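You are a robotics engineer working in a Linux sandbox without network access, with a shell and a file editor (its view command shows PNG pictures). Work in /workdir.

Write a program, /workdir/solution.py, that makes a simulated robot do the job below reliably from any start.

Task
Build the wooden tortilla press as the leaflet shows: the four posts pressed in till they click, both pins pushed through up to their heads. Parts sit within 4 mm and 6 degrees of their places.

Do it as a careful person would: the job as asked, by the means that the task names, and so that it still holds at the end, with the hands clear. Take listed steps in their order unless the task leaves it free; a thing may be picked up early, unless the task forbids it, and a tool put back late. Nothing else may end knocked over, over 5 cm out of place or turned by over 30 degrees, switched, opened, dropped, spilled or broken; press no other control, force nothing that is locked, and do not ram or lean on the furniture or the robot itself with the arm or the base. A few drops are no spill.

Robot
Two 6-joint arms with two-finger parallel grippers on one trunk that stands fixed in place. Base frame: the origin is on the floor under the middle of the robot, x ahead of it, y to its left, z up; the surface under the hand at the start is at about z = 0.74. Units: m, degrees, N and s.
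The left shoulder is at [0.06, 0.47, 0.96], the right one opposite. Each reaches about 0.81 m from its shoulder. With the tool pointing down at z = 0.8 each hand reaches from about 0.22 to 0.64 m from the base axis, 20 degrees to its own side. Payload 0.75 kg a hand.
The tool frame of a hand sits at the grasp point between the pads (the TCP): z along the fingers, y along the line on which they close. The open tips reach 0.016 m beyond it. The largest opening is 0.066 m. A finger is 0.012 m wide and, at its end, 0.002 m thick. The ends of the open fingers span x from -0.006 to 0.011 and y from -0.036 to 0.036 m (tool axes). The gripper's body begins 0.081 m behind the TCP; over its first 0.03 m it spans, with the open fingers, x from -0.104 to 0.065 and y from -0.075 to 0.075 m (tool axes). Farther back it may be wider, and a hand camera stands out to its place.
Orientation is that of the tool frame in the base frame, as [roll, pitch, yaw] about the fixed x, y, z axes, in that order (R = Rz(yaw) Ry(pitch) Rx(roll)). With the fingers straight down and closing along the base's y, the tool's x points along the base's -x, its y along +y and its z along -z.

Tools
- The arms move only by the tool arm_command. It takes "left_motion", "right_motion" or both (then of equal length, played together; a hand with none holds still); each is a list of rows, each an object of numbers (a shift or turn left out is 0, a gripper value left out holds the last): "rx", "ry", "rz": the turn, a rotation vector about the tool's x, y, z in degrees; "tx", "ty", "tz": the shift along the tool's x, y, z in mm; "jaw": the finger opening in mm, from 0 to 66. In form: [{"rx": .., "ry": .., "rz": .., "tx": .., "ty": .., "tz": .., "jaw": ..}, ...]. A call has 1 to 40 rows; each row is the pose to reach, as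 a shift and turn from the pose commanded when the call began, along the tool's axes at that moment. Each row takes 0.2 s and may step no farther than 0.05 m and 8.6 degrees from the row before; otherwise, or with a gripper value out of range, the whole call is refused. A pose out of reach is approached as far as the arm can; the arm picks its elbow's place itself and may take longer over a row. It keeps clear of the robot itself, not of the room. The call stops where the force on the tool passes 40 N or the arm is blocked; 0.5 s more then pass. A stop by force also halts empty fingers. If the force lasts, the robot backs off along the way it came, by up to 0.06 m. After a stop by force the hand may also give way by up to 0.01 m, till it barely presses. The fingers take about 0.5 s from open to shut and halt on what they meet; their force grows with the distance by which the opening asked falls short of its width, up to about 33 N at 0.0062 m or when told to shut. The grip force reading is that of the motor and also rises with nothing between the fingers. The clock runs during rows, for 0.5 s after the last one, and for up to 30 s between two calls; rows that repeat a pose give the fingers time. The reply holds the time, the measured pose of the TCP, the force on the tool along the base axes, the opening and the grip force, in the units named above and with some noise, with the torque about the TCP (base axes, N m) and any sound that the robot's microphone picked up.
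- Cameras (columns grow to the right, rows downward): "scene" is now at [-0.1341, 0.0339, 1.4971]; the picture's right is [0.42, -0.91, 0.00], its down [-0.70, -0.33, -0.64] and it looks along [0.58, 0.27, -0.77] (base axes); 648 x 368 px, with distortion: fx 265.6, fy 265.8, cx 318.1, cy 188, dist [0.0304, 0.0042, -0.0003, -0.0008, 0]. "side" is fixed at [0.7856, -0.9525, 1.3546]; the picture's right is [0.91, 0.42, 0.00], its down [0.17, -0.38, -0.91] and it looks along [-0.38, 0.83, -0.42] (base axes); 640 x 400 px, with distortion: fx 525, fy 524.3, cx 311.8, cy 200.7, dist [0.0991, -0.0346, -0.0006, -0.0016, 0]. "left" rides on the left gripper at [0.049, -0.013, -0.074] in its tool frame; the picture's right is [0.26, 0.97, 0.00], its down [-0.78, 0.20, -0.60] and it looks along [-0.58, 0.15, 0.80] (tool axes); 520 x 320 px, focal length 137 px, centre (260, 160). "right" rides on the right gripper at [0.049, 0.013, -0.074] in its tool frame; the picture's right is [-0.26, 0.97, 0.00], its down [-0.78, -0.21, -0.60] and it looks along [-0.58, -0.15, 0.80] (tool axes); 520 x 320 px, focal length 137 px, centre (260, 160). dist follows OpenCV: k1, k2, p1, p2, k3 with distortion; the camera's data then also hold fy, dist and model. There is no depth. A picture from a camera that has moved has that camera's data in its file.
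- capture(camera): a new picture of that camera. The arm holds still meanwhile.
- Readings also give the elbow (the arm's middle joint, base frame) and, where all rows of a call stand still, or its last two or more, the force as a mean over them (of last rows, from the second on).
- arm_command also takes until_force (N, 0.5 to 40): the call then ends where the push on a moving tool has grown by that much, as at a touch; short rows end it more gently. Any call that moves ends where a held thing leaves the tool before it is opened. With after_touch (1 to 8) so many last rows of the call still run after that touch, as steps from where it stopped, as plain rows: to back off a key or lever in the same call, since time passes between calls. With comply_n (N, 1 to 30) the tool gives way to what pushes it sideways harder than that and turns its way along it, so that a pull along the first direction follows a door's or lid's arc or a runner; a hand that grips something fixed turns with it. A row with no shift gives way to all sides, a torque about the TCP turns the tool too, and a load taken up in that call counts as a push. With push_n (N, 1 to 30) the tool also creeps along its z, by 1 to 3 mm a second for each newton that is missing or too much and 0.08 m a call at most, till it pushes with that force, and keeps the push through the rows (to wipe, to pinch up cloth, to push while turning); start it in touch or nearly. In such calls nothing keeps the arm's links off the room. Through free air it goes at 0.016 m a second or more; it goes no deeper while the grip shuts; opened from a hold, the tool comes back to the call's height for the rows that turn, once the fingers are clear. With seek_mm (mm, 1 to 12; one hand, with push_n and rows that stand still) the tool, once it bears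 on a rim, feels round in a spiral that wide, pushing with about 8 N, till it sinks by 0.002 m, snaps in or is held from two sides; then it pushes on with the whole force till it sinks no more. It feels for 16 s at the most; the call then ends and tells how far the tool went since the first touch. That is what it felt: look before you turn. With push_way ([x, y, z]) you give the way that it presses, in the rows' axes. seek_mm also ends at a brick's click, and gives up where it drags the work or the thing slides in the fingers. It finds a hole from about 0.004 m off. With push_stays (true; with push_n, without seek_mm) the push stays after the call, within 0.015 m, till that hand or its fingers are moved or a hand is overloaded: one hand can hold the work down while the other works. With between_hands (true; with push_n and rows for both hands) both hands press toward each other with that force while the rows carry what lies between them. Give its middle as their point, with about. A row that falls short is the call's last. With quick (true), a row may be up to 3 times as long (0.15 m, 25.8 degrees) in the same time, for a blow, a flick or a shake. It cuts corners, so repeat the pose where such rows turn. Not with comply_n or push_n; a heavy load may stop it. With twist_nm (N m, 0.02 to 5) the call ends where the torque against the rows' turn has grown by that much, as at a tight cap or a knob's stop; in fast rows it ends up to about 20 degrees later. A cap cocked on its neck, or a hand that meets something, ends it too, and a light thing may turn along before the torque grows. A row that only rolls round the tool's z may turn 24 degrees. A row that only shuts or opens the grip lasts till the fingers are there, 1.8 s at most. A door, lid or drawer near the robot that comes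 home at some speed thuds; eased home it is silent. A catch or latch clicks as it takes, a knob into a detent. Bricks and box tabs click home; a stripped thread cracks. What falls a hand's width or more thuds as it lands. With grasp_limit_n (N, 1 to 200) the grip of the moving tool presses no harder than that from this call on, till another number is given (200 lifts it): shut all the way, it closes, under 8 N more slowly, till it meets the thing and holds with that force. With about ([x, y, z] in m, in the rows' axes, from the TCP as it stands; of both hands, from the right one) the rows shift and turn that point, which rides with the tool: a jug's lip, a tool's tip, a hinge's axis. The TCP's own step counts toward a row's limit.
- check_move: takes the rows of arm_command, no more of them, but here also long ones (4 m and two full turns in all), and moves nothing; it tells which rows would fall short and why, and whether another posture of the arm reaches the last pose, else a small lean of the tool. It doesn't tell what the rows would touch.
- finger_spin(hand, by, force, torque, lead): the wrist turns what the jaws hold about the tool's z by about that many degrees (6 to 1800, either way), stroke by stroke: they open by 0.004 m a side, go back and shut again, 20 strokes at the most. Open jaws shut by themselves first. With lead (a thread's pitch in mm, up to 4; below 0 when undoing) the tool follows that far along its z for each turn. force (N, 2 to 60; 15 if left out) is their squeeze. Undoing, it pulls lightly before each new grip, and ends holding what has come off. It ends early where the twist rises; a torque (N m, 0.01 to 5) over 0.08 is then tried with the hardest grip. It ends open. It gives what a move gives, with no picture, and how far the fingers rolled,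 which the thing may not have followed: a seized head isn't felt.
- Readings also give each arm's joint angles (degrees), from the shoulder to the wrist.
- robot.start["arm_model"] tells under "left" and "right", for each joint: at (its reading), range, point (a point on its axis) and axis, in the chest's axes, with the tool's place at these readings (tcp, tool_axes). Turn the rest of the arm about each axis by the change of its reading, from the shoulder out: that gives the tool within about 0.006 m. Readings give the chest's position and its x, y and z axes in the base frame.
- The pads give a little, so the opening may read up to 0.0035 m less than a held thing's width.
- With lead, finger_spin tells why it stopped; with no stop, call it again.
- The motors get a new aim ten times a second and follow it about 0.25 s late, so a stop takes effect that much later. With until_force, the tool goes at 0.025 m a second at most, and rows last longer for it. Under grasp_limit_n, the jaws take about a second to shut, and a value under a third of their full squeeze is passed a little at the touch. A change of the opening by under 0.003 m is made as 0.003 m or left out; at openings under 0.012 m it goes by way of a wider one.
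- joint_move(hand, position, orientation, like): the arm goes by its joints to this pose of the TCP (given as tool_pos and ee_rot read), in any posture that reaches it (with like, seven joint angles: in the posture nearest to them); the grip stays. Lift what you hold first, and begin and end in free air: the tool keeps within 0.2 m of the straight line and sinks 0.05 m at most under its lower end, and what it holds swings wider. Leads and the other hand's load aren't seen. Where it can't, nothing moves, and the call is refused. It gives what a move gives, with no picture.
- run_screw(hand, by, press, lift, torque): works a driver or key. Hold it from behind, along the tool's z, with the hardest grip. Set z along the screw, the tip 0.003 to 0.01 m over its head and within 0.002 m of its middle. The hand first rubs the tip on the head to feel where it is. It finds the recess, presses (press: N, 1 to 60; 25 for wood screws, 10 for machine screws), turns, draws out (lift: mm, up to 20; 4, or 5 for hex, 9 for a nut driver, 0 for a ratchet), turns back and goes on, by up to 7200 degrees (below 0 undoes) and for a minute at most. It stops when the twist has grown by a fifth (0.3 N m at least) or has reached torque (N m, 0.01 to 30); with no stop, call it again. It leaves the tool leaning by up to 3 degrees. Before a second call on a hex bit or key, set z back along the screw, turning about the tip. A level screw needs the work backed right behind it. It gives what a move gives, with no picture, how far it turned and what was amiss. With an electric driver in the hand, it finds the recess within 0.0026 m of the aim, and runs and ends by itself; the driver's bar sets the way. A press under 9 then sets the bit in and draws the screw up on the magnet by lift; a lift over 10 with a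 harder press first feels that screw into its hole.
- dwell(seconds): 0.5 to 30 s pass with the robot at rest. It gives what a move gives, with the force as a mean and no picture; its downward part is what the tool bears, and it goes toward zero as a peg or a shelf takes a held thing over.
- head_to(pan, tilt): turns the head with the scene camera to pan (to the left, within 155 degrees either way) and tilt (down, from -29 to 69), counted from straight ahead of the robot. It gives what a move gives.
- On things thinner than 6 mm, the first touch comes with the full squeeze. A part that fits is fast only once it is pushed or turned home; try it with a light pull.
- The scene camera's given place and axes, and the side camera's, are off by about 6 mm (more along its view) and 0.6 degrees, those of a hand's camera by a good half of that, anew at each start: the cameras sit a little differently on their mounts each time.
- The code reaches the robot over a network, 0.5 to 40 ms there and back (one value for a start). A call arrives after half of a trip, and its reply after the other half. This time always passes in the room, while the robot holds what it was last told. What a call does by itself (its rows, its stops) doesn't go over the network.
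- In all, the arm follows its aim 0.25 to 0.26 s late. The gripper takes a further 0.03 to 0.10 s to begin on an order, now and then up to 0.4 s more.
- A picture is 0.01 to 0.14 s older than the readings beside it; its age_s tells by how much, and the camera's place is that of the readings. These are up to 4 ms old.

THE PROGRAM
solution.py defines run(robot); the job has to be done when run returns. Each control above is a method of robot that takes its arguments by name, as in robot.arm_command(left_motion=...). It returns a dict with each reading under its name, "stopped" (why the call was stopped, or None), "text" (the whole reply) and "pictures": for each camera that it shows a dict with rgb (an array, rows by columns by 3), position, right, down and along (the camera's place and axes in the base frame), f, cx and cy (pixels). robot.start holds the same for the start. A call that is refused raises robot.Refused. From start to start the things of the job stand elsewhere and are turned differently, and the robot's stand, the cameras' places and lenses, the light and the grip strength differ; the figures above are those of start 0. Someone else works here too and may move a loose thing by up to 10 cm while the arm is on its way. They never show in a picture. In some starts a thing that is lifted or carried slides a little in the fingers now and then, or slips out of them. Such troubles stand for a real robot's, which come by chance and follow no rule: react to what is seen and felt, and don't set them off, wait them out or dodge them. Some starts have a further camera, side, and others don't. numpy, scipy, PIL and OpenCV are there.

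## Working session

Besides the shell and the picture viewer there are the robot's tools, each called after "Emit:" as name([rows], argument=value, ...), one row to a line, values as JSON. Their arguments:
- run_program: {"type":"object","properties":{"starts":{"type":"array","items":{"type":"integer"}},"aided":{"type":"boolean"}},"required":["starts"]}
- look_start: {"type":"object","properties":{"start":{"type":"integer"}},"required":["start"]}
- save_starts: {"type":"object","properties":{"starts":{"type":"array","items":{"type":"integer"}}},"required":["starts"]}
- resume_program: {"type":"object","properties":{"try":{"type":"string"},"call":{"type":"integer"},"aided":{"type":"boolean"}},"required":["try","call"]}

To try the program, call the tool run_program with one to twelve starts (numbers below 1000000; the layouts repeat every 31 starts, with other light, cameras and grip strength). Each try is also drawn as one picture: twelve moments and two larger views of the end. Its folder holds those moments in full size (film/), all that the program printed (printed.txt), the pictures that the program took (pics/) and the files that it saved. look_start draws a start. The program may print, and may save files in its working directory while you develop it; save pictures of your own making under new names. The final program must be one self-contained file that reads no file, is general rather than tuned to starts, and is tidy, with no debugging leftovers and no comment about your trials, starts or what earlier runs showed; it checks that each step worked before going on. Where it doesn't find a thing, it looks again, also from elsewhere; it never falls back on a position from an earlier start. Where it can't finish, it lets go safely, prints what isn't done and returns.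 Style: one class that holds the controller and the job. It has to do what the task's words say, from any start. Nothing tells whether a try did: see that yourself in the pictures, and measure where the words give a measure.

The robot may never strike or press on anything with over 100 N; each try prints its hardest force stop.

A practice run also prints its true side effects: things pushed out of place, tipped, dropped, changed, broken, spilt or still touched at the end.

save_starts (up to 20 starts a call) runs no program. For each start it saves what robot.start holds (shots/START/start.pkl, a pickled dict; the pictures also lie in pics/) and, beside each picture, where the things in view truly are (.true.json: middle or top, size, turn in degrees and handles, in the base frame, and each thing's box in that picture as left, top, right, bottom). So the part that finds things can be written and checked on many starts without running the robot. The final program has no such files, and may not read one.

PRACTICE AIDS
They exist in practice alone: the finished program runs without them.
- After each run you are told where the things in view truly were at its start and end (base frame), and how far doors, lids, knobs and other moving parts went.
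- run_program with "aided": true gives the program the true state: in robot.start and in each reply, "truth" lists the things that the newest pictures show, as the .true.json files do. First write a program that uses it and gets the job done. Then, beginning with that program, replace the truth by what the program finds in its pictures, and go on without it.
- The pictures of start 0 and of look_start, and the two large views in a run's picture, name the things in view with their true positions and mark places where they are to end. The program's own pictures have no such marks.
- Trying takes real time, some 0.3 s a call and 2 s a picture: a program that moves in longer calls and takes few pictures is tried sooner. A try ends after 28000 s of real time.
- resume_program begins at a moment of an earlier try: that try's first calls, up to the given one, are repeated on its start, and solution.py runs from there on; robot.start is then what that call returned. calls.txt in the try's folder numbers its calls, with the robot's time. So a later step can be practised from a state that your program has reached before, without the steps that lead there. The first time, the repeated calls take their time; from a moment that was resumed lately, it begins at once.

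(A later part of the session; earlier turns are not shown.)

```bash
cd /workdir && awk '$1>=95 && $1<=262' runs/020_start58/log.txt | cut -c1-200 | head -150
```

```text
 95   190   look left *short_post:0.71/152(1.0mm 2.2d)
 95   190 hand_over left short post 
 98   200   look left *short_post:0.78/149(1.7mm 0.5d)
100   204   look right *short_post:0.68/99(2.1mm 3.9d)
104   207   look right *short_post:0.55/108(0.7mm 0.6d)
106   209   close: miss [-0.4  0.2  0.2 -0.1 -0.1  0.1] grip at [-0.8  0.  -5.6] z [-0.3  0.   1. ] w 0.0146 cost 7.6
107   210   closed 14.4 33.0
110   213   look left *short_post:0.76/111(0.7mm 0.4d)
111   213   look right *short_post:0.64/98(0.2mm 0.5d)
111   213 hand_over right short post 
115   225   look right *short_post:0.70/99(0.1mm 0.2d)
117   230   look left *short_post:0.60/46(1.4mm 0.3d)
119   232   look left *short_post:0.61/56(0.6mm 0.2d)
122   235   close: miss [ 0.7  0.5  0.2 -0.1  0.1  0. ] grip at [ 5.4  0.  37.8] z [-0.3  0.  -1. ] w 0.0146 cost 4.4
123   236   closed 14.4 33.1
126   238   look right *short_post:0.52/103(1.1mm 1.3d)
127   238   look left *short_post:0.60/27(0.2mm 0.2d)
128   244 approach left green post 2
131   250   look left *base:0.84/183(0.4mm 0.2d) *short_post:0.90/28(0.3mm 0.1d)
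131   250      mid est [-99.7  25.7  60.7] true [-100.5   25.8   60. ] yaw 1 tilt 5 base [0.39, 0.307] -3.0
131   250 enter left
133   251   look left *base:0.87/197(0.2mm 0.1d) *short_post:0.75/28(0.1mm 0.1d)
133   251      mid est [-100.    23.6   38.5] true [-100.4   23.8   38. ] yaw 1 tilt 4 base [0.39, 0.307] -3.0
137   255   adv to 10 F0: off [ 4.  -0.2 15.6] rot [-0.4 -0.7  0.1] F [ 1.2  0.2 16.6] w 14.4
138   256   adv to 24 F0: off [ 2.9  0.6 25.5] rot [-0.1 -0.5  0.4] F [ 0.4  0.9 -2. ] w 14.4
140   257   look left *base:0.85/192(0.1mm 0.1d) *short_post:0.94/27(0.3mm 0.3d)
140   257      mid est [-101.3   24.5   39.7] true [-102.4   24.7   39. ] yaw 0 tilt 9 base [0.39, 0.307] -3.0
142   260   adv to 10 F0: off [ 2.1 -0.2 15.1] rot [-0.1 -0.6  0.1] F [ 2.2  2.9 17.5] w 14.4
143   261   adv to 24 F0: off [ 0.1 -1.  23.3] rot [-0.2 -0.6 -0.1] F [-0.9  0.1 -3. ] w 14.4
144   261   look left *base:0.88/191(0.3mm 0.1d) *short_post:0.90/28(0.3mm 0.2d)
144   261      mid est [-101.7   22.5   38.2] true [-104.3   22.6   39. ] yaw 0 tilt 12 base [0.39, 0.307] -3.0
147   264   adv to 10 F0: off [ 0.8  1.2 15.2] rot [-0.2 -0.7  0.2] F [ 1.2  1.9 18.1] w 14.4
148   266   adv to 24 F0: off [-0.4  1.2 23.6] rot [-0.2 -0.6 -0. ] F [-1.   0.7 -3. ] w 14.4
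149   266   look left *base:0.85/189(0.2mm 0.1d) *short_post:0.63/28(0.1mm 0.2d)
149   266      mid est [-102.3   24.8   38.5] true [-105.4   24.5   39. ] yaw 0 tilt 15 base [0.39, 0.307] -3.0
154   271   adv to 10 F0: off [-0.6  1.1 15.3] rot [ 0.  -0.2  0. ] F [ 0.4  1.3 17.9] w 14.4
155   272   adv to 24 F0: off [-1.3 -2.6 24.6] rot [-0.1 -0.3  0.3] F [-0.7  0.6 -2. ] w 14.4
156   272   look left *base:0.86/182(0.2mm 0.0d) *short_post:0.67/28(0.1mm 0.2d)
156   272      mid est [-103.    21.1   39.6] true [-106.3   21.5   41. ] yaw 0 tilt 18 base [0.39, 0.307] -3.0
158   274   adv to 10 F0: off [ 0.5 -1.2 14.9] rot [-0.4 -0.2  0.2] F [ 0.9  0.5 15.9] w 14.4
159   276   adv to 24 F0: off [ 0.6 -0.5 23.8] rot [-0.2 -0.2  0. ] F [-1.2  0.6 -2.1] w 14.4
160   276   look left *base:0.86/196(0.3mm 0.1d) *short_post:0.63/28(0.1mm 0.1d)
160   276      mid est [-101.2   22.8   38.7] true [-105.3   22.5   40. ] yaw 0 tilt 20 base [0.39, 0.307] -3.0
162   278   adv to 10 F0: off [ 0.1 -0.2 14.5] rot [-0.  -0.3 -0.1] F [ 1.4  3.  16.6] w 14.4
163   280   adv to 24 F0: off [ 1.2 -0.5 24.4] rot [ 0.1 -0.3 -0.4] F [-0.5  1.3 -3. ] w 14.4
164   280   look left *base:0.87/196(0.3mm 0.1d) *short_post:0.62/28(0.1mm 0.2d)
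164   280      mid est [-100.6   23.    39.3] true [-104.4   23.6   41. ] yaw 0 tilt 22 base [0.39, 0.307] -3.0
167   283   adv to 10 F0: off [-0.5  1.2 14.2] rot [0.1 0.2 0.1] F [ 0.4  2.6 17.6] w 14.4
168   284   adv to 7 F1: off [ 3.7  1.1 12.7] rot [ 0.  -0.9 -0.2] F [ 4.1  3.  17.2] w 14.6
169   285   adv to 24 F0: off [ 2.1 -0.8 24.8] rot [ 0.1 -0.4 -0.1] F [-0.3  0.9 -3.3] w 14.4
171   286   look left *base:0.83/183(0.2mm 0.1d) *short_post:0.57/28(0.1mm 0.1d)
171   286      mid est [-103.1   22.4   40. ] true [-108.3   22.4   43. ] yaw 0 tilt 29 base [0.39, 0.307] -3.0
174   290   adv to 10 F0: off [-1.5  0.7 12.1] rot [ 0.1 -0.1 -0.1] F [ 0.7  2.6 12.5] w 14.4
175   290   adv to 7 F1: off [ 0.7  1.1 10.8] rot [ 0.  -0.6 -0.4] F [ 2.8  2.3 14.3] w 14.6
176   290   look left *base:0.85/180(0.6mm 0.1d) *short_post:0.54/29(0.1mm 0.1d)
176   290 press left 
177   292   adv to 0 F3: off [9.5 0.3 4. ] rot [-0.2 -1.8 -0.1] F [ 6.3  1.4 14. ] w 14.6
178   293   adv to 0 F9: off [12.   0.5  1.2] rot [-0.1 -2.3 -0.2] F [ 7.6 -1.1 13. ] w 14.4
179   293   adv to 0 F14: off [ 8.9  2.5 -3.1] rot [ 0.2 -1.7 -0.6] F [ 4.1 -1.5 12.6] w 14.4
180   294   adv to 0 F19: off [ 9.6  2.8 -3.7] rot [ 0.4 -2.1 -1.1] F [ 5.4 -2.1 14.5] w 14.4
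181   295   adv to 0 F24: off [10.9  2.9 -4.3] rot [ 0.3 -2.4 -1.2] F [ 5.3 -2.4 15.1] w 14.4
182   296   adv to 0 F29: off [12.7  2.9 -6.3] rot [ 0.5 -2.8 -1.6] F [ 5.4 -4.5 17.2] w 14.4
183   296   adv to 0 F33: off [14.3  2.7 -7.9] rot [ 0.5 -3.3 -1.9] F [ 6.2 -5.4 14.4] w 14.4
183   296 release left
188   302   look left *base:0.95/408(0.4mm 0.1d) *short_post:0.54/57(1.5mm 3.0d)
188   302 appraised green post 2 False off [13.8  2.5 -8.3] rot [ 2.9 -4.7 -2.6] mid est [-90.5  24.5   6.4] true [-91.4  25.2  15. ] yaw -1 tilt 90 base [0.39, 0.307] -3.0
188   302 ATTEMPT green post 2
188   302 regrip green post 2 short post
190   304   look left *short_post:0.68/46(11.2mm 5.2d)
192   306   look left *short_post:0.64/53(0.1mm 0.7d)
196   310   close: miss [ 1.1 -0.2  0.1  0.1 -0.3 -0.1] grip at [ 4.  0. 39.] z [ 0.  0. -1.] w 0.0146 cost 0.5
197   311   closed 14.4 33.0
197   311 press left 
198   313   adv to 0 F3: off [-0.8  1.2 -1.4] rot [-0.1  0.  -0.2] F [ 2.8 -0.9 -2.7] w 14.4
199   314   adv to 0 F9: off [-2.9  2.7 -4.3] rot [0.4 0.4 0.1] F [ 0.7 -0.2  1.4] w 14.4
200   315   adv to 0 F14: off [-4.7  3.7 -5.9] rot [ 0.5  0.7 -0.3] F [ 0.9 -1.5  0.5] w 14.4
201   316   adv to 0 F19: off [-6.8  4.8 -7.5] rot [ 0.7  1.  -0.3] F [ 0.9 -0.1  1.5] w 14.4
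202   316   adv to 0 F24: off [-8.3  5.9 -8.7] rot [ 1.   1.  -0.1] F [1.8 0.2 4.9] w 14.4
203   317   adv to 0 F29: off [-8.3  6.  -8.7] rot [ 1.   1.  -0.5] F [-1.3 -0.4 11.7] w 14.4
204   318   adv to 0 F33: off [-8.2  6.1 -8.7] rot [ 1.   1.  -0.6] F [ 1.6 -1.8 15.6] w 14.4
204   318 release left
209   324   look left *base:0.88/332(0.3mm 0.1d) *short_post:0.69/50(2.7mm 3.1d)
209   324 appraised green post 2 False off [ -8.6   5.4 -10.4] rot [ 3.4 -0.6 -1.7] mid est [-110.7   27.     4.4] true [-124.6   26.5   15. ] yaw 22 tilt 90 base [0.39, 0.307] -3.0
209   324 ATTEMPT green post 2
209   324 regrip green post 2 short post
212   330   look left *short_post:0.68/44(2.5mm 1.4d)
214   332   look left *short_post:0.54/51(1.2mm 0.1d)
217   334   close: miss [ 0.8 -0.1 -0.5 -0.1  0.2 -0.3] grip at [-4.  0. 36.] z [ 0.  0. -1.] w 0.0146 cost 0.8
218   335   closed 14.4 32.8
218   335 press left 
219   337   adv to 0 F3: off [-1.9  0.5 -1.1] rot [ 0.  -0.2 -0.3] F [-1.  -0.6 -4.3] w 14.4
220   338   adv to 0 F9: off [-5.6  2.3 -4.4] rot [ 0.3  0.8 -0.1] F [ 0.8 -0.3  0.7] w 14.4
221   338   adv to 0 F14: off [-6.9  4.5 -5.3] rot [0.8 1.1 0.1] F [ 0.7 -0.5  0.4] w 14.4
222   339   adv to 0 F19: off [-9.1  4.9 -7.6] rot [0.9 1.6 0. ] F [0.5 0.6 0.9] w 14.4
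223   340   adv to 0 F24: off [-10.6   5.4  -9.1] rot [ 0.9  1.8 -0.5] F [ 0.8 -1.9  1.8] w 14.4
224   341   adv to 0 F29: off [-12.6   7.7 -11.4] rot [ 1.3  2.  -0.1] F [0.1 0.3 1. ] w 14.4
225   342   adv to 0 F33: off [-15.2   7.9 -13.3] rot [ 1.4  2.5 -0.6] F [-0.5 -0.5  1.2] w 14.4
225   342 release left
230   347   look left *base:0.98/229(0.4mm 0.1d) *short_post:0.26/56(1.9mm 2.1d)[55mm 3d]
232   350   look left *base:0.84/210(0.2mm 0.1d) *short_post:0.24/46(2.8mm 1.8d)[55mm 3d]
234   352   look left *base:0.86/371(0.9mm 0.3d) *short_post:0.15/68(0.2mm 2.9d)[55mm 3d]
234   352 appraised green post 2 False off [-15.3   7.9 -13.4] rot [ 1.4  2.5 -0.6] mid est [-115.7   30.6    1.4] true [-147.9   32.3    4. ] yaw 0 tilt 46 base [0.39, 0.307] -3.0
234   352 SETBACK the green post 2 has not stayed in its place @ carry_out > appraise > appraise
234   352 ATTEMPT green post 2
234   352 recover
234   352 withdraw left
236   353 withdraw right
238   355 locate short post
238   355 confirm short post
240   356   look left tall_post:0.40/44[8mm 0d]
240   356   detect short post 0.52 [263.3 339.8 747.2] [28mm 89d]
242   360   look left 
242   360   detect short post 0.00  
244   364   look left 
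244   364   detect short post 0.48 [248.2 349.1 754.7] [12mm 45d]
244   364 confirm short post
246   368   look left 
246   368   detect short post 0.64 [247.2 347.2 754.7] [12mm 44d]
248   372   look left 
248   372   detect short post 0.69 [260.4 344.4 770.8] [17mm 46d]
248   372 pick short post left
251   380   look left *short_post:0.16/86(1.1mm 0.5d)[17mm 46d]
251   380 SETBACK short post not where expected @ carry_out > fetch > pick_up > pick > take > watch > doubt_about
251   380 ATTEMPT green post 2
251   380 recover
251   380 withdraw left
254   384 withdraw right
256   386 locate short post
256   386 confirm short post
258   388   look left 
258   388   detect short post 0.00  
260   390   look left 
260   390   detect short post 0.00  
```

```bash
cd /workdir && awk '$1>=85 && $1<=200' runs/020_start53/log.txt | cut -c1-170 | grep -v "adv to 24" | head -90;  awk '$1>=328 && $1<=358' runs/020_start53/log.txt | cut -c1-170
```

```text
 87   170   close: miss [-0.3 -0.5  0.5  0.1 -0.  -0. ] grip at [ 0. 12.  3.] z [ 0. -1.  0.] w 0.03 cost 7.9
 88   171   closed 28.8 32.4
 90   173   look left *short_post:0.87/119(1.4mm 1.1d)
 90   173 hand_over left short post 
 93   180   look left *short_post:0.84/122(0.0mm 0.3d)
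 95   184   look right *short_post:0.79/69(0.5mm 0.7d)
 97   186   look right *short_post:0.86/79(0.3mm 0.4d)
 99   188   close: miss [-1.  -0.2 -0.2  0.   0.2  0.1] grip at [-5.7  0.  44.3] z [ 0.7 -0.  -0.7] w 0.0146 cost 6.9
100   189   closed 14.5 31.3
103   192   look left *short_post:0.91/107(1.0mm 0.3d)
104   192   look right *short_post:0.84/97(0.2mm 0.4d)
106   198 approach right green post 2
108   202   look right *base:0.93/384(1.2mm 0.1d) *short_post:0.81/93(2.0mm 2.6d)
108   202      mid est [-101.2   23.4   58.2] true [-102.   23.   59.] yaw 1 tilt 1 base [0.509, 0.172] 90.0
108   202 enter right
110   204   look right *base:0.96/361(0.2mm 0.2d) *short_post:0.83/96(0.6mm 2.0d)
110   204      mid est [-101.8   24.6   39.1] true [-103.   24.   39.] yaw 0 tilt 3 base [0.509, 0.172] 90.0
115   208   settle 5 calls miss [2.2 1.4 2.5] [-0.3 -0.   0.3]
116   210   adv to 10 F0: off [ 0.5 -0.7 15.1] rot [-0.1 -0.4 -0. ] F [-0.2  0.5  2.2] w 14.5
118   212   look right *base:0.94/368(0.6mm 0.2d) *short_post:0.85/97(0.1mm 0.3d)
118   212      mid est [-101.9   23.3   37.5] true [-103.   23.   38.] yaw 0 tilt 2 base [0.509, 0.172] 90.0
119   214   adv to 10 F0: off [ 0.6 -0.5 14.6] rot [-0.2 -0.4 -0.2] F [-0.2 -0.5  0.9] w 14.5
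121   216   look right *base:0.96/356(0.3mm 0.1d) *short_post:0.83/97(0.1mm 0.2d)
121   216      mid est [-102.1   24.3   36.2] true [-103.   24.   37.] yaw 0 tilt 1 base [0.509, 0.172] 90.0
122   218   adv to 10 F0: off [ 0.4  0.6 14.8] rot [-0.3 -0.3  0. ] F [-2.   2.6  1.4] w 14.5
124   220   look right *base:0.96/361(0.5mm 0.2d) *short_post:0.83/95(0.1mm 0.1d)
124   220      mid est [-102.7   24.4   37. ] true [-104.   24.   37.] yaw 0 tilt 1 base [0.509, 0.172] 90.0
129   224   settle 5 calls miss [-0.9 -1.6 -1.4] [ 0.2  0.1 -0.2]
130   225   adv to 10 F0: off [-0.3 -1.9 15.8] rot [-0.4 -0.6 -0.2] F [ 0.1 -0.5  3.7] w 14.5
132   227   look right *base:0.96/367(0.9mm 0.0d) *short_post:0.83/95(0.1mm 0.1d)
132   227      mid est [-102.    22.    39.4] true [-103.   22.   39.] yaw 0 tilt 1 base [0.509, 0.172] 90.0
134   230   adv to 10 F0: off [ 0.7  0.6 14.5] rot [-0.2 -0.2  0. ] F [-4.4  4.4  1.6] w 14.5
136   231   look right *base:0.94/361(0.4mm 0.1d) *short_post:0.78/95(0.1mm 0.0d)
136   231      mid est [-103.3   25.7   34.7] true [-104.   25.   35.] yaw 1 tilt 1 base [0.509, 0.172] 90.0
140   236   adv to 10 F0: off [-0.7 -1.4 15.8] rot [-0.1 -0.6 -0.2] F [0.3 0.3 4.9] w 14.5
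143   238   look right *base:0.93/368(0.4mm 0.1d) *short_post:0.87/95(0.1mm 0.1d)
143   238      mid est [-104.8   23.7   35.1] true [-106.   23.   36.] yaw 0 tilt 2 base [0.509, 0.172] 90.0
146   242   adv to 10 F0: off [ 0.3 -0.2 15.7] rot [-0.3 -0.4  0.1] F [-4.4  4.8  1.9] w 14.5
148   243   look right *base:0.96/357(0.3mm 0.1d) *short_post:0.78/95(0.1mm 0.1d)
148   243      mid est [-103.1   24.9   35.5] true [-104.   24.   36.] yaw 0 tilt 2 base [0.509, 0.172] 90.0
149   245   adv to 10 F0: off [-1.2  1.3 15.7] rot [ 0.2 -0.2 -0.3] F [-4.   2.7  4.5] w 14.5
151   247   look right *base:0.96/371(0.4mm 0.1d) *short_post:0.79/95(0.1mm 0.2d)
151   247      mid est [-103.3   22.7   39.2] true [-105.   22.   40.] yaw 0 tilt 1 base [0.509, 0.172] 90.0
153   250   adv to 10 F0: off [ 0.6 -1.6 15.6] rot [-0.1 -0.6 -0.3] F [-6.8  8.1  3.4] w 14.5
155   252   look right *base:0.95/370(0.1mm 0.1d) *short_post:0.83/94(0.1mm 0.1d)
155   252      mid est [-102.7   22.7   37.1] true [-104.   22.   38.] yaw 0 tilt 2 base [0.509, 0.172] 90.0
157   254   adv to 10 F0: off [-0.5 -0.1 15.8] rot [-0.2 -0.1 -0.2] F [-6.2  8.3  3.6] w 14.5
159   256   look right *base:0.96/372(0.2mm 0.1d) *short_post:0.81/94(0.2mm 0.1d)
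159   256      mid est [-103.4   23.6   39.2] true [-105.   23.   40.] yaw 0 tilt 2 base [0.509, 0.172] 90.0
162   259   adv to 10 F0: off [ 0.8  0.6 15.8] rot [-0.  -0.6 -0.3] F [-1.   1.4  4.3] w 14.5
164   261   look right *base:0.95/365(0.1mm 0.1d) *short_post:0.83/94(0.1mm 0.1d)
164   261      mid est [-102.3   25.5   36.9] true [-104.   25.   38.] yaw 0 tilt 2 base [0.509, 0.172] 90.0
165   263   adv to 10 F0: off [ 0.9  1.8 15.8] rot [-0.  -0.6 -0.3] F [-4.9  3.1  6.1] w 14.5
166   265 SETBACK the green post 2 does not go in @ carry_out > enter
166   265 ATTEMPT green post 2
166   265 recover
167   266   adv to 45 F0: off [-0.4 -0.  41.6] rot [ 0.1 -0.1  0.1] F [0.5 0.9 0.2] w 14.5
167   266 withdraw left
169   268 withdraw right
171   270 approach right green post 2
173   272   look right *base:0.93/382(0.4mm 0.2d) *short_post:0.80/93(0.1mm 0.1d)
173   272      mid est [-101.4   22.5   61.9] true [-103.   22.   62.] yaw 0 tilt 2 base [0.509, 0.172] 90.0
173   272 enter right
175   273   look right *base:0.95/370(0.1mm 0.1d) *short_post:0.79/94(0.2mm 0.1d)
175   273      mid est [-101.5   23.2   39.6] true [-103.   23.   40.] yaw 0 tilt 2 base [0.509, 0.172] 90.0
177   275   adv to 10 F0: off [ 2.1  0.3 13.1] rot [-0.1 -0.2 -0. ] F [ 1.2 -0.7  2. ] w 14.5
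178   276   adv to 7 F1: off [0.6 1.1 6. ] rot [-0.2 -0.   0.4] F [-0.6  2.2  2.1] w 14.5
179   276   look right *base:0.97/352(1.3mm 0.8d) *short_post:0.66/70(0.2mm 0.1d)
179   276 press right 
180   278    !! arm_command None ['heard: snap']
180   278   adv to 0 F3: off [-0.7 -0.9 -0.4] rot [-0.7  0.5  0.5] F [ 6.3 -5.4  8.4] w 14.5
180   278 release right
184   282   look right *base:0.91/381(0.8mm 0.4d) *short_post:0.88/76(0.7mm 0.1d)
184   282 ATTEMPT red post 1
184   282      cpu onward 15.4
184   282 pick tall post right
187   306   look right *tall_post:0.98/158(0.3mm 0.5d)
189   308   look right *tall_post:0.99/171(0.3mm 0.5d)
193   312   close: miss [ 1.1  1.3 -1.7 -0.4 -0.   0. ] grip at [ 0. 12. 38.] z [ 0. -1.  0.] w 0.03 cost 4.6
194   313   closed 28.8 32.1
196   314   look right *tall_post:0.83/143(0.7mm 0.4d)
196   314 hand_over right tall post 
198   317   look right *tall_post:0.86/142(0.0mm 0.1d)
200   320   look left *tall_post:0.92/64(0.4mm 0.4d)
328   506   look left 
328   506 approach left pin of the plate
331   512   look left *base:none[5mm 0d]
331   512      mid est [-98.9 -96.3  32.2] true [-99. -97.  33.] yaw 2 tilt 32 base [0.508, 0.171] 90.0
333   517   look right *base:0.96/89(0.2mm 0.3d) *pin:0.89/76(1.1mm 0.2d)
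333   517 enter left
337   521   look left *base:0.95/13(0.1mm 0.0d)
338   521   look right *base:0.94/87(0.1mm 0.2d) *pin:0.87/80(1.3mm 0.7d)
338   521      mid est [-102.2  -86.1   31.6] true [-103.  -88.   33.] yaw 1 tilt 32 base [0.508, 0.171] 90.0
340   524   adv to 72 F0: off [  1.2 -73.1  -0.2] rot [-0.2  0.1 -0. ] F [-4.5 -7.6 -3.5] w 17.5
341   525   adv to 69 F1: off [  0.4 -68.   -0.2] rot [ 0.3 -0.1  0. ] F [-3.  -8.3 -2.9] w 17.5
342   525   look left *base:0.97/45(0.8mm 0.4d)
343   525   look right *base:0.91/88(0.4mm 0.2d) *pin:0.80/77(0.9mm 0.2d)
343   525 slide left 
344   527   adv to 56 F0: off [  0.5 -57.9   0.8] rot [-0.2 -0.  -0.1] F [-4.9 -7.5 -3. ] w 17.5
345   527   look left *base:0.98/52(0.8mm 0.7d)
346   527   look right *base:0.91/87(0.3mm 0.2d) *pin:0.73/70(1.0mm 0.3d)
347   529   adv to 50 F0: off [  0.4 -50.2   0.2] rot [-0.3 -0.1 -0.3] F [-4.9 -7.6 -4.5] w 17.5
348   529   look left *base:0.94/60(2.0mm 0.9d)
349   529   look right *base:0.95/87(0.3mm 0.2d) *pin:0.67/67(0.2mm 0.6d)
349   529 release left
355   540   look left *pin:0.95/67(0.9mm 1.1d) *base:0.98/67(0.5mm 0.0d)
355   540 appraised pin of the plate False off [  0.2 -50.8   1.3] rot [ 3.8  0.  -0.6] mid est [-102.   -50.3   29.2] true [-101.  -50.   30.] yaw 1 tilt 30 base [0.508,
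355   540 ATTEMPT pin of the plate
355   540 regrip pin of the plate pin
355   540 SETBACK no hand gets at the pin of the plate @ carry_out > regrip
355   540 ATTEMPT pin of the plate
355   540 recover
355   540 withdraw left
357   542 withdraw right
```

```bash
cd /workdir && awk '$1>=425 && $1<=480' runs/020_start47/log.txt | cut -c1-190; echo; awk '$1>=245 && $1<=290' runs/020_start57/log.txt | cut -c1-170; echo;  awk '$1>=372 && $1<=410' runs/020_start46/log.txt | cut -c1-170
```

```text
425   645   adv to 50 F0: off [ -0.4 -51.1  -0. ] rot [-0.  -0.   0.2] F [ 4.8 -2.8  0.3] w 6.6
426   645   look right *base:0.74/181(0.3mm 0.1d)
427   645   look left *pin:0.81/58(0.4mm 0.3d) *base:0.94/36(0.3mm 0.2d)
427   645 release right
434   655   look right *base:0.95/238(0.3mm 0.2d) *pin:0.86/72(1.7mm 0.9d)
434   655 appraised pin of the lever False off [  0.2 -51.    1.5] rot [ 4.2  0.  -0.8] mid est [101.2 -50.5  78. ] true [100.8 -50.8  78. ] yaw 1 tilt 28 base [0.379, 0.094] -93.0
434   655 ATTEMPT pin of the lever
434   655 regrip pin of the lever pin
436   662    !! arm_command stopped in row 15 (left hand): the force on the tool passed its limit at 46 N (the readings are from after the stop); the commanded pose is now the measured one [
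436   662 SETBACK stopped in row 15 (left hand): the force on the tool passed its limit at 46 N (the readings are from after the stop); the commanded pose is now the measured one @ carry_out
436   662 ATTEMPT pin of the lever
436   662 recover
436   662 withdraw left
440   667 withdraw right
442   668 regrip pin of the lever pin
445   675   look left plate:0.40/151[15mm 0d] *pin:0.76/71(12.6mm 1.4d) tall_post:0.25/59[16mm 0d]
448   678   look left *pin:0.77/81(1.5mm 1.2d) tall_post:0.13/47[15mm 1d] tall_post:0.25/80[15mm 0d]
451   681   close: miss [-0.6  0.6  0.6 -0.4  0.  -0.1] grip at [  0.  -10.2  12.6] z [ 0.   0.3 -1. ] w 0.0185 cost 2.7
452   682   closed 17.5 31.9
452   682 slide left 
453   684   adv to 37 F0: off [  3.5 -41.4   0.4] rot [-0.2 -0.1 -0.4] F [ 5.2  0.2 -3.6] w 17.5
454   684   look left *base:0.97/232(9.0mm 0.9d)
455   686   adv to 33 F0: off [ -0.9 -33.9   0.5] rot [-0.1  0.2 -0.1] F [-5.7 -3.2  0.8] w 17.5
456   686   look left *base:0.97/278(0.7mm 0.2d)
457   688   adv to 22 F0: off [ -0.3 -23.9   0.2] rot [-0.4  0.1 -0. ] F [-5.9 -2.7 -0.7] w 17.5
458   688   look left *base:0.98/314(0.6mm 0.1d)
459   690   adv to 12 F0: off [ -0.1 -14.4   0.2] rot [ 0.   0.4 -0. ] F [-6.5 -4.6  0.2] w 17.5
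460   690   look left *base:0.97/328(0.5mm 0.1d)
461   692   adv to 2 F0: off [ 0.1 -3.3  0.1] rot [-0.2  0.3 -0.1] F [-5.2 -2.5  0.5] w 17.5
462   692   look left *base:0.95/341(0.5mm 0.1d)
463   694   adv to -2 F0: off [ 0.2 -0.3 -0.4] rot [-0.4 -0.   0.2] F [-9.1 -6.4  2.7] w 17.5
464   694   look left *base:0.95/344(0.2mm 0.3d)
464   694 release left
470   705   look right *base:0.97/201(0.4mm 0.1d) *pin:0.88/31(0.7mm 0.3d)
470   705 appraised pin of the lever True off [0.1 0.1 1.7] rot [ 1.4 -0.  -0. ] mid est [101.7   0.4  80.5] true [101.    0.5  79. ] yaw 0 tilt 15 base [0.382, 0.084] -92.0
473   712   look left *base:0.98/168(0.3mm 0.2d) *pin:0.97/30(0.5mm 0.4d)
473   712 finish
473   712 withdraw left
477   720 withdraw right
480   723 END []

246   399   look left *base:0.98/194(0.3mm 0.1d) *tall_post:0.90/68(0.1mm 0.2d)
246   399 ATTEMPT top plate
246   399 pick plate left
248   402   look left *plate:0.48/233(16.0mm 0.5d)
250   404   look left *plate:0.48/254(9.2mm 0.4d)
254   408   close: miss [ 0.7 -0.1 -0.3  0.1  0.4 -0.1] grip at [-10.   0.  43.] z [ 0.  0. -1.] w 0.03 cost 3.6
255   409   closed 29.7 28.8
257   411   look left *plate:0.49/234(4.9mm 0.0d)
257   411 approach left top plate
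259   414   look left *plate:0.35/211(0.1mm 0.3d)[34mm 1d] *base:1.00/43(0.4mm 0.1d)
259   414 SETBACK plate not where expected @ carry_out > approach > observe > observe > check > doubt_about
259   414 ATTEMPT top plate
259   414 recover
259   414 withdraw right
261   416 withdraw left
263   418 set_down left
268   428 locate plate
268   428 confirm plate
270   431   look left 
270   431   detect plate 0.96 [379.9 421.7 763. ] [7mm 0d]
270   431 pick plate left
272   437   look left *plate:0.96/262(1.2mm 0.1d)
274   439   look left *plate:0.99/262(0.8mm 0.1d)
277   442   close: miss [-0.4 -0.1 -0.3 -0.3 -0.1 -0.2] grip at [-2.  0. 43.] z [ 0.  0. -1.] w 0.03 cost 3.6
278   442   closed 29.7 29.0
280   444   look left *plate:0.83/208(1.0mm 0.5d)
280   444 approach left top plate
282   449   look left *plate:0.90/239(0.3mm 0.5d) *base:none[5mm 1d]
282   449      mid est [ -15.5 -110.9  131. ] true [ -14.5 -111.2  131. ] yaw 0 tilt 1 base [0.401, 0.195] -170.0
284   452   look left *plate:0.96/240(0.4mm 0.6d) *base:none[5mm 1d]
284   452      mid est [-13.9   0.7 133.1] true [-13.1   0.3 134. ] yaw 0 tilt 0 base [0.401, 0.195] -170.0
285   453 enter left
287   454   look left *plate:0.96/241(0.1mm 0.1d) *base:none[5mm 1d]
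287   454      mid est [-17.1  -1.   61.2] true [-16.5  -1.2  62. ] yaw 0 tilt 0 base [0.401, 0.195] -170.0
289   457   adv to 24 F0: off [-0.3  0.7 23.1] rot [ 0.1 -0.1  0. ] F [-0.1  0.3 -2.6] w 29.7
290   457   look left *plate:0.96/237(0.1mm 0.1d) *base:none[5mm 1d]
290   457 lower left

373   568   look left *plate:0.83/300(2.0mm 0.4d) *block:0.88/115(0.4mm 0.3d)
373   568 appraised pressure block True off [-0.5 -0.3 -0.1] rot [ 0.6  0.1 -0.6] mid est [-0.7  0.6 50.7] true [-1.  0. 51.] yaw -1 tilt 0 base [0.386, 0.192] -89.0
373   568 ATTEMPT lever
373   568 pick lever left
376   576   look left *lever:0.93/188(0.7mm 0.2d)
378   578   look left *lever:0.91/188(0.5mm 0.2d)
381   581   close: miss [ 0.1 -0.7 -0.   0.3 -0.1  0.2] grip at [-86.   0.   6.] z [ 0.  0. -1.] w 0.03 cost 1.2
382   582   closed 29.2 32.1
383   585    !! arm_command stopped in row 6 (left hand): the held thing left the tool; the commanded pose is now the measured one []
383   585 SETBACK the lever has slipped @ carry_out > fetch > pick_up > pick > glide > follow > play > command > order
383   585 ATTEMPT lever
383   585 recover
383   585 withdraw left
387   589 withdraw right
389   590 locate lever
389   590 confirm lever
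391   593   look left 
391   593   detect lever 0.73 [569.  521.8 752. ] [7mm 1d]
391   593 pick lever left
393   600   look left *lever:0.90/195(1.0mm 0.1d)
395   601   look left *lever:0.87/192(0.8mm 0.1d)
398   604   close: miss [-0.4  0.2  0.4  0.1 -0.2  0.1] grip at [-94.   0.   6.] z [ 0.  0. -1.] w 0.03 cost 1.3
399   605   closed 29.2 32.0
401   607   look left *lever:0.81/142(1.1mm 0.6d)
401   607 hand_over left lever 
404   618   look left *lever:0.95/154(1.8mm 0.7d)
406   621   look right *lever:0.87/189(2.9mm 1.3d)
408   623   look right *lever:0.91/208(1.1mm 0.5d)
410   625   close: miss [-0.5  0.1 -0.7 -0.2  0.1 -0. ] grip at [-42.9  -1.4   0. ] z [-0.7  0.7 -0. ] w 0.024 cost 7.9
```

```bash
cd /workdir; wc -l src/*.py solution.py; ls dev runs | head -100
```

```text
   268 src/a_geom.py
   209 src/b_shapes.py
    28 src/bb_steps.py
   205 src/c_vision.py
   159 src/cc_detect.py
   287 src/d_sense.py
   199 src/e_find.py
   188 src/f_move.py
   139 src/g_plan.py
   151 src/h_hands.py
   120 src/hh_drag.py
   229 src/i_fit.py
    99 src/j_job.py
  2450 solution.py
  4731 total
dev:
ba.py
cal1.py
calls.py
colstat.py
det1.py
det2.py
detv.py
dragstat.py
e1.py
e2.py
e3.py
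e4.py
e5.py
e6.py
ent.sh
evdet.py
evset.py
fit1.py
joints.py
lev.py
lint.py
load.py
log.py
mkset.py
models.py
mont.py
pinfit.py
pinstat.py
planstat.py
rep.sh
replay.py
shares.py
snap.py
stock.py
sub.py
top.py
truth.py
view.py
vis0.py
vis1.py
why.py
xlib.py

runs:
003_start5
004_start3
005_start24
006_start3
007_start3
008_start1
008_start11
008_start3
009_start0
009_start1
009_start3
010_start28
010_start3
010_start7
011_start28
011_start3
011_start7
012_start13
012_start23
012_start28
012_start29
012_start7
012_start8
013_start29
014_start1
014_start14
014_start28
014_start29
014_start7
014_start8
015_start8
016_start10
016_start15
016_start17
016_start2
016_start20
016_start21
016_start24
016_start25
016_start27
016_start4
016_start5
016_start6
017_start1
017_start28
017_start7
017_start8
018_start0
018_start10
018_start11
018_start17
018_start18
018_start19
018_start2
018_start20
```

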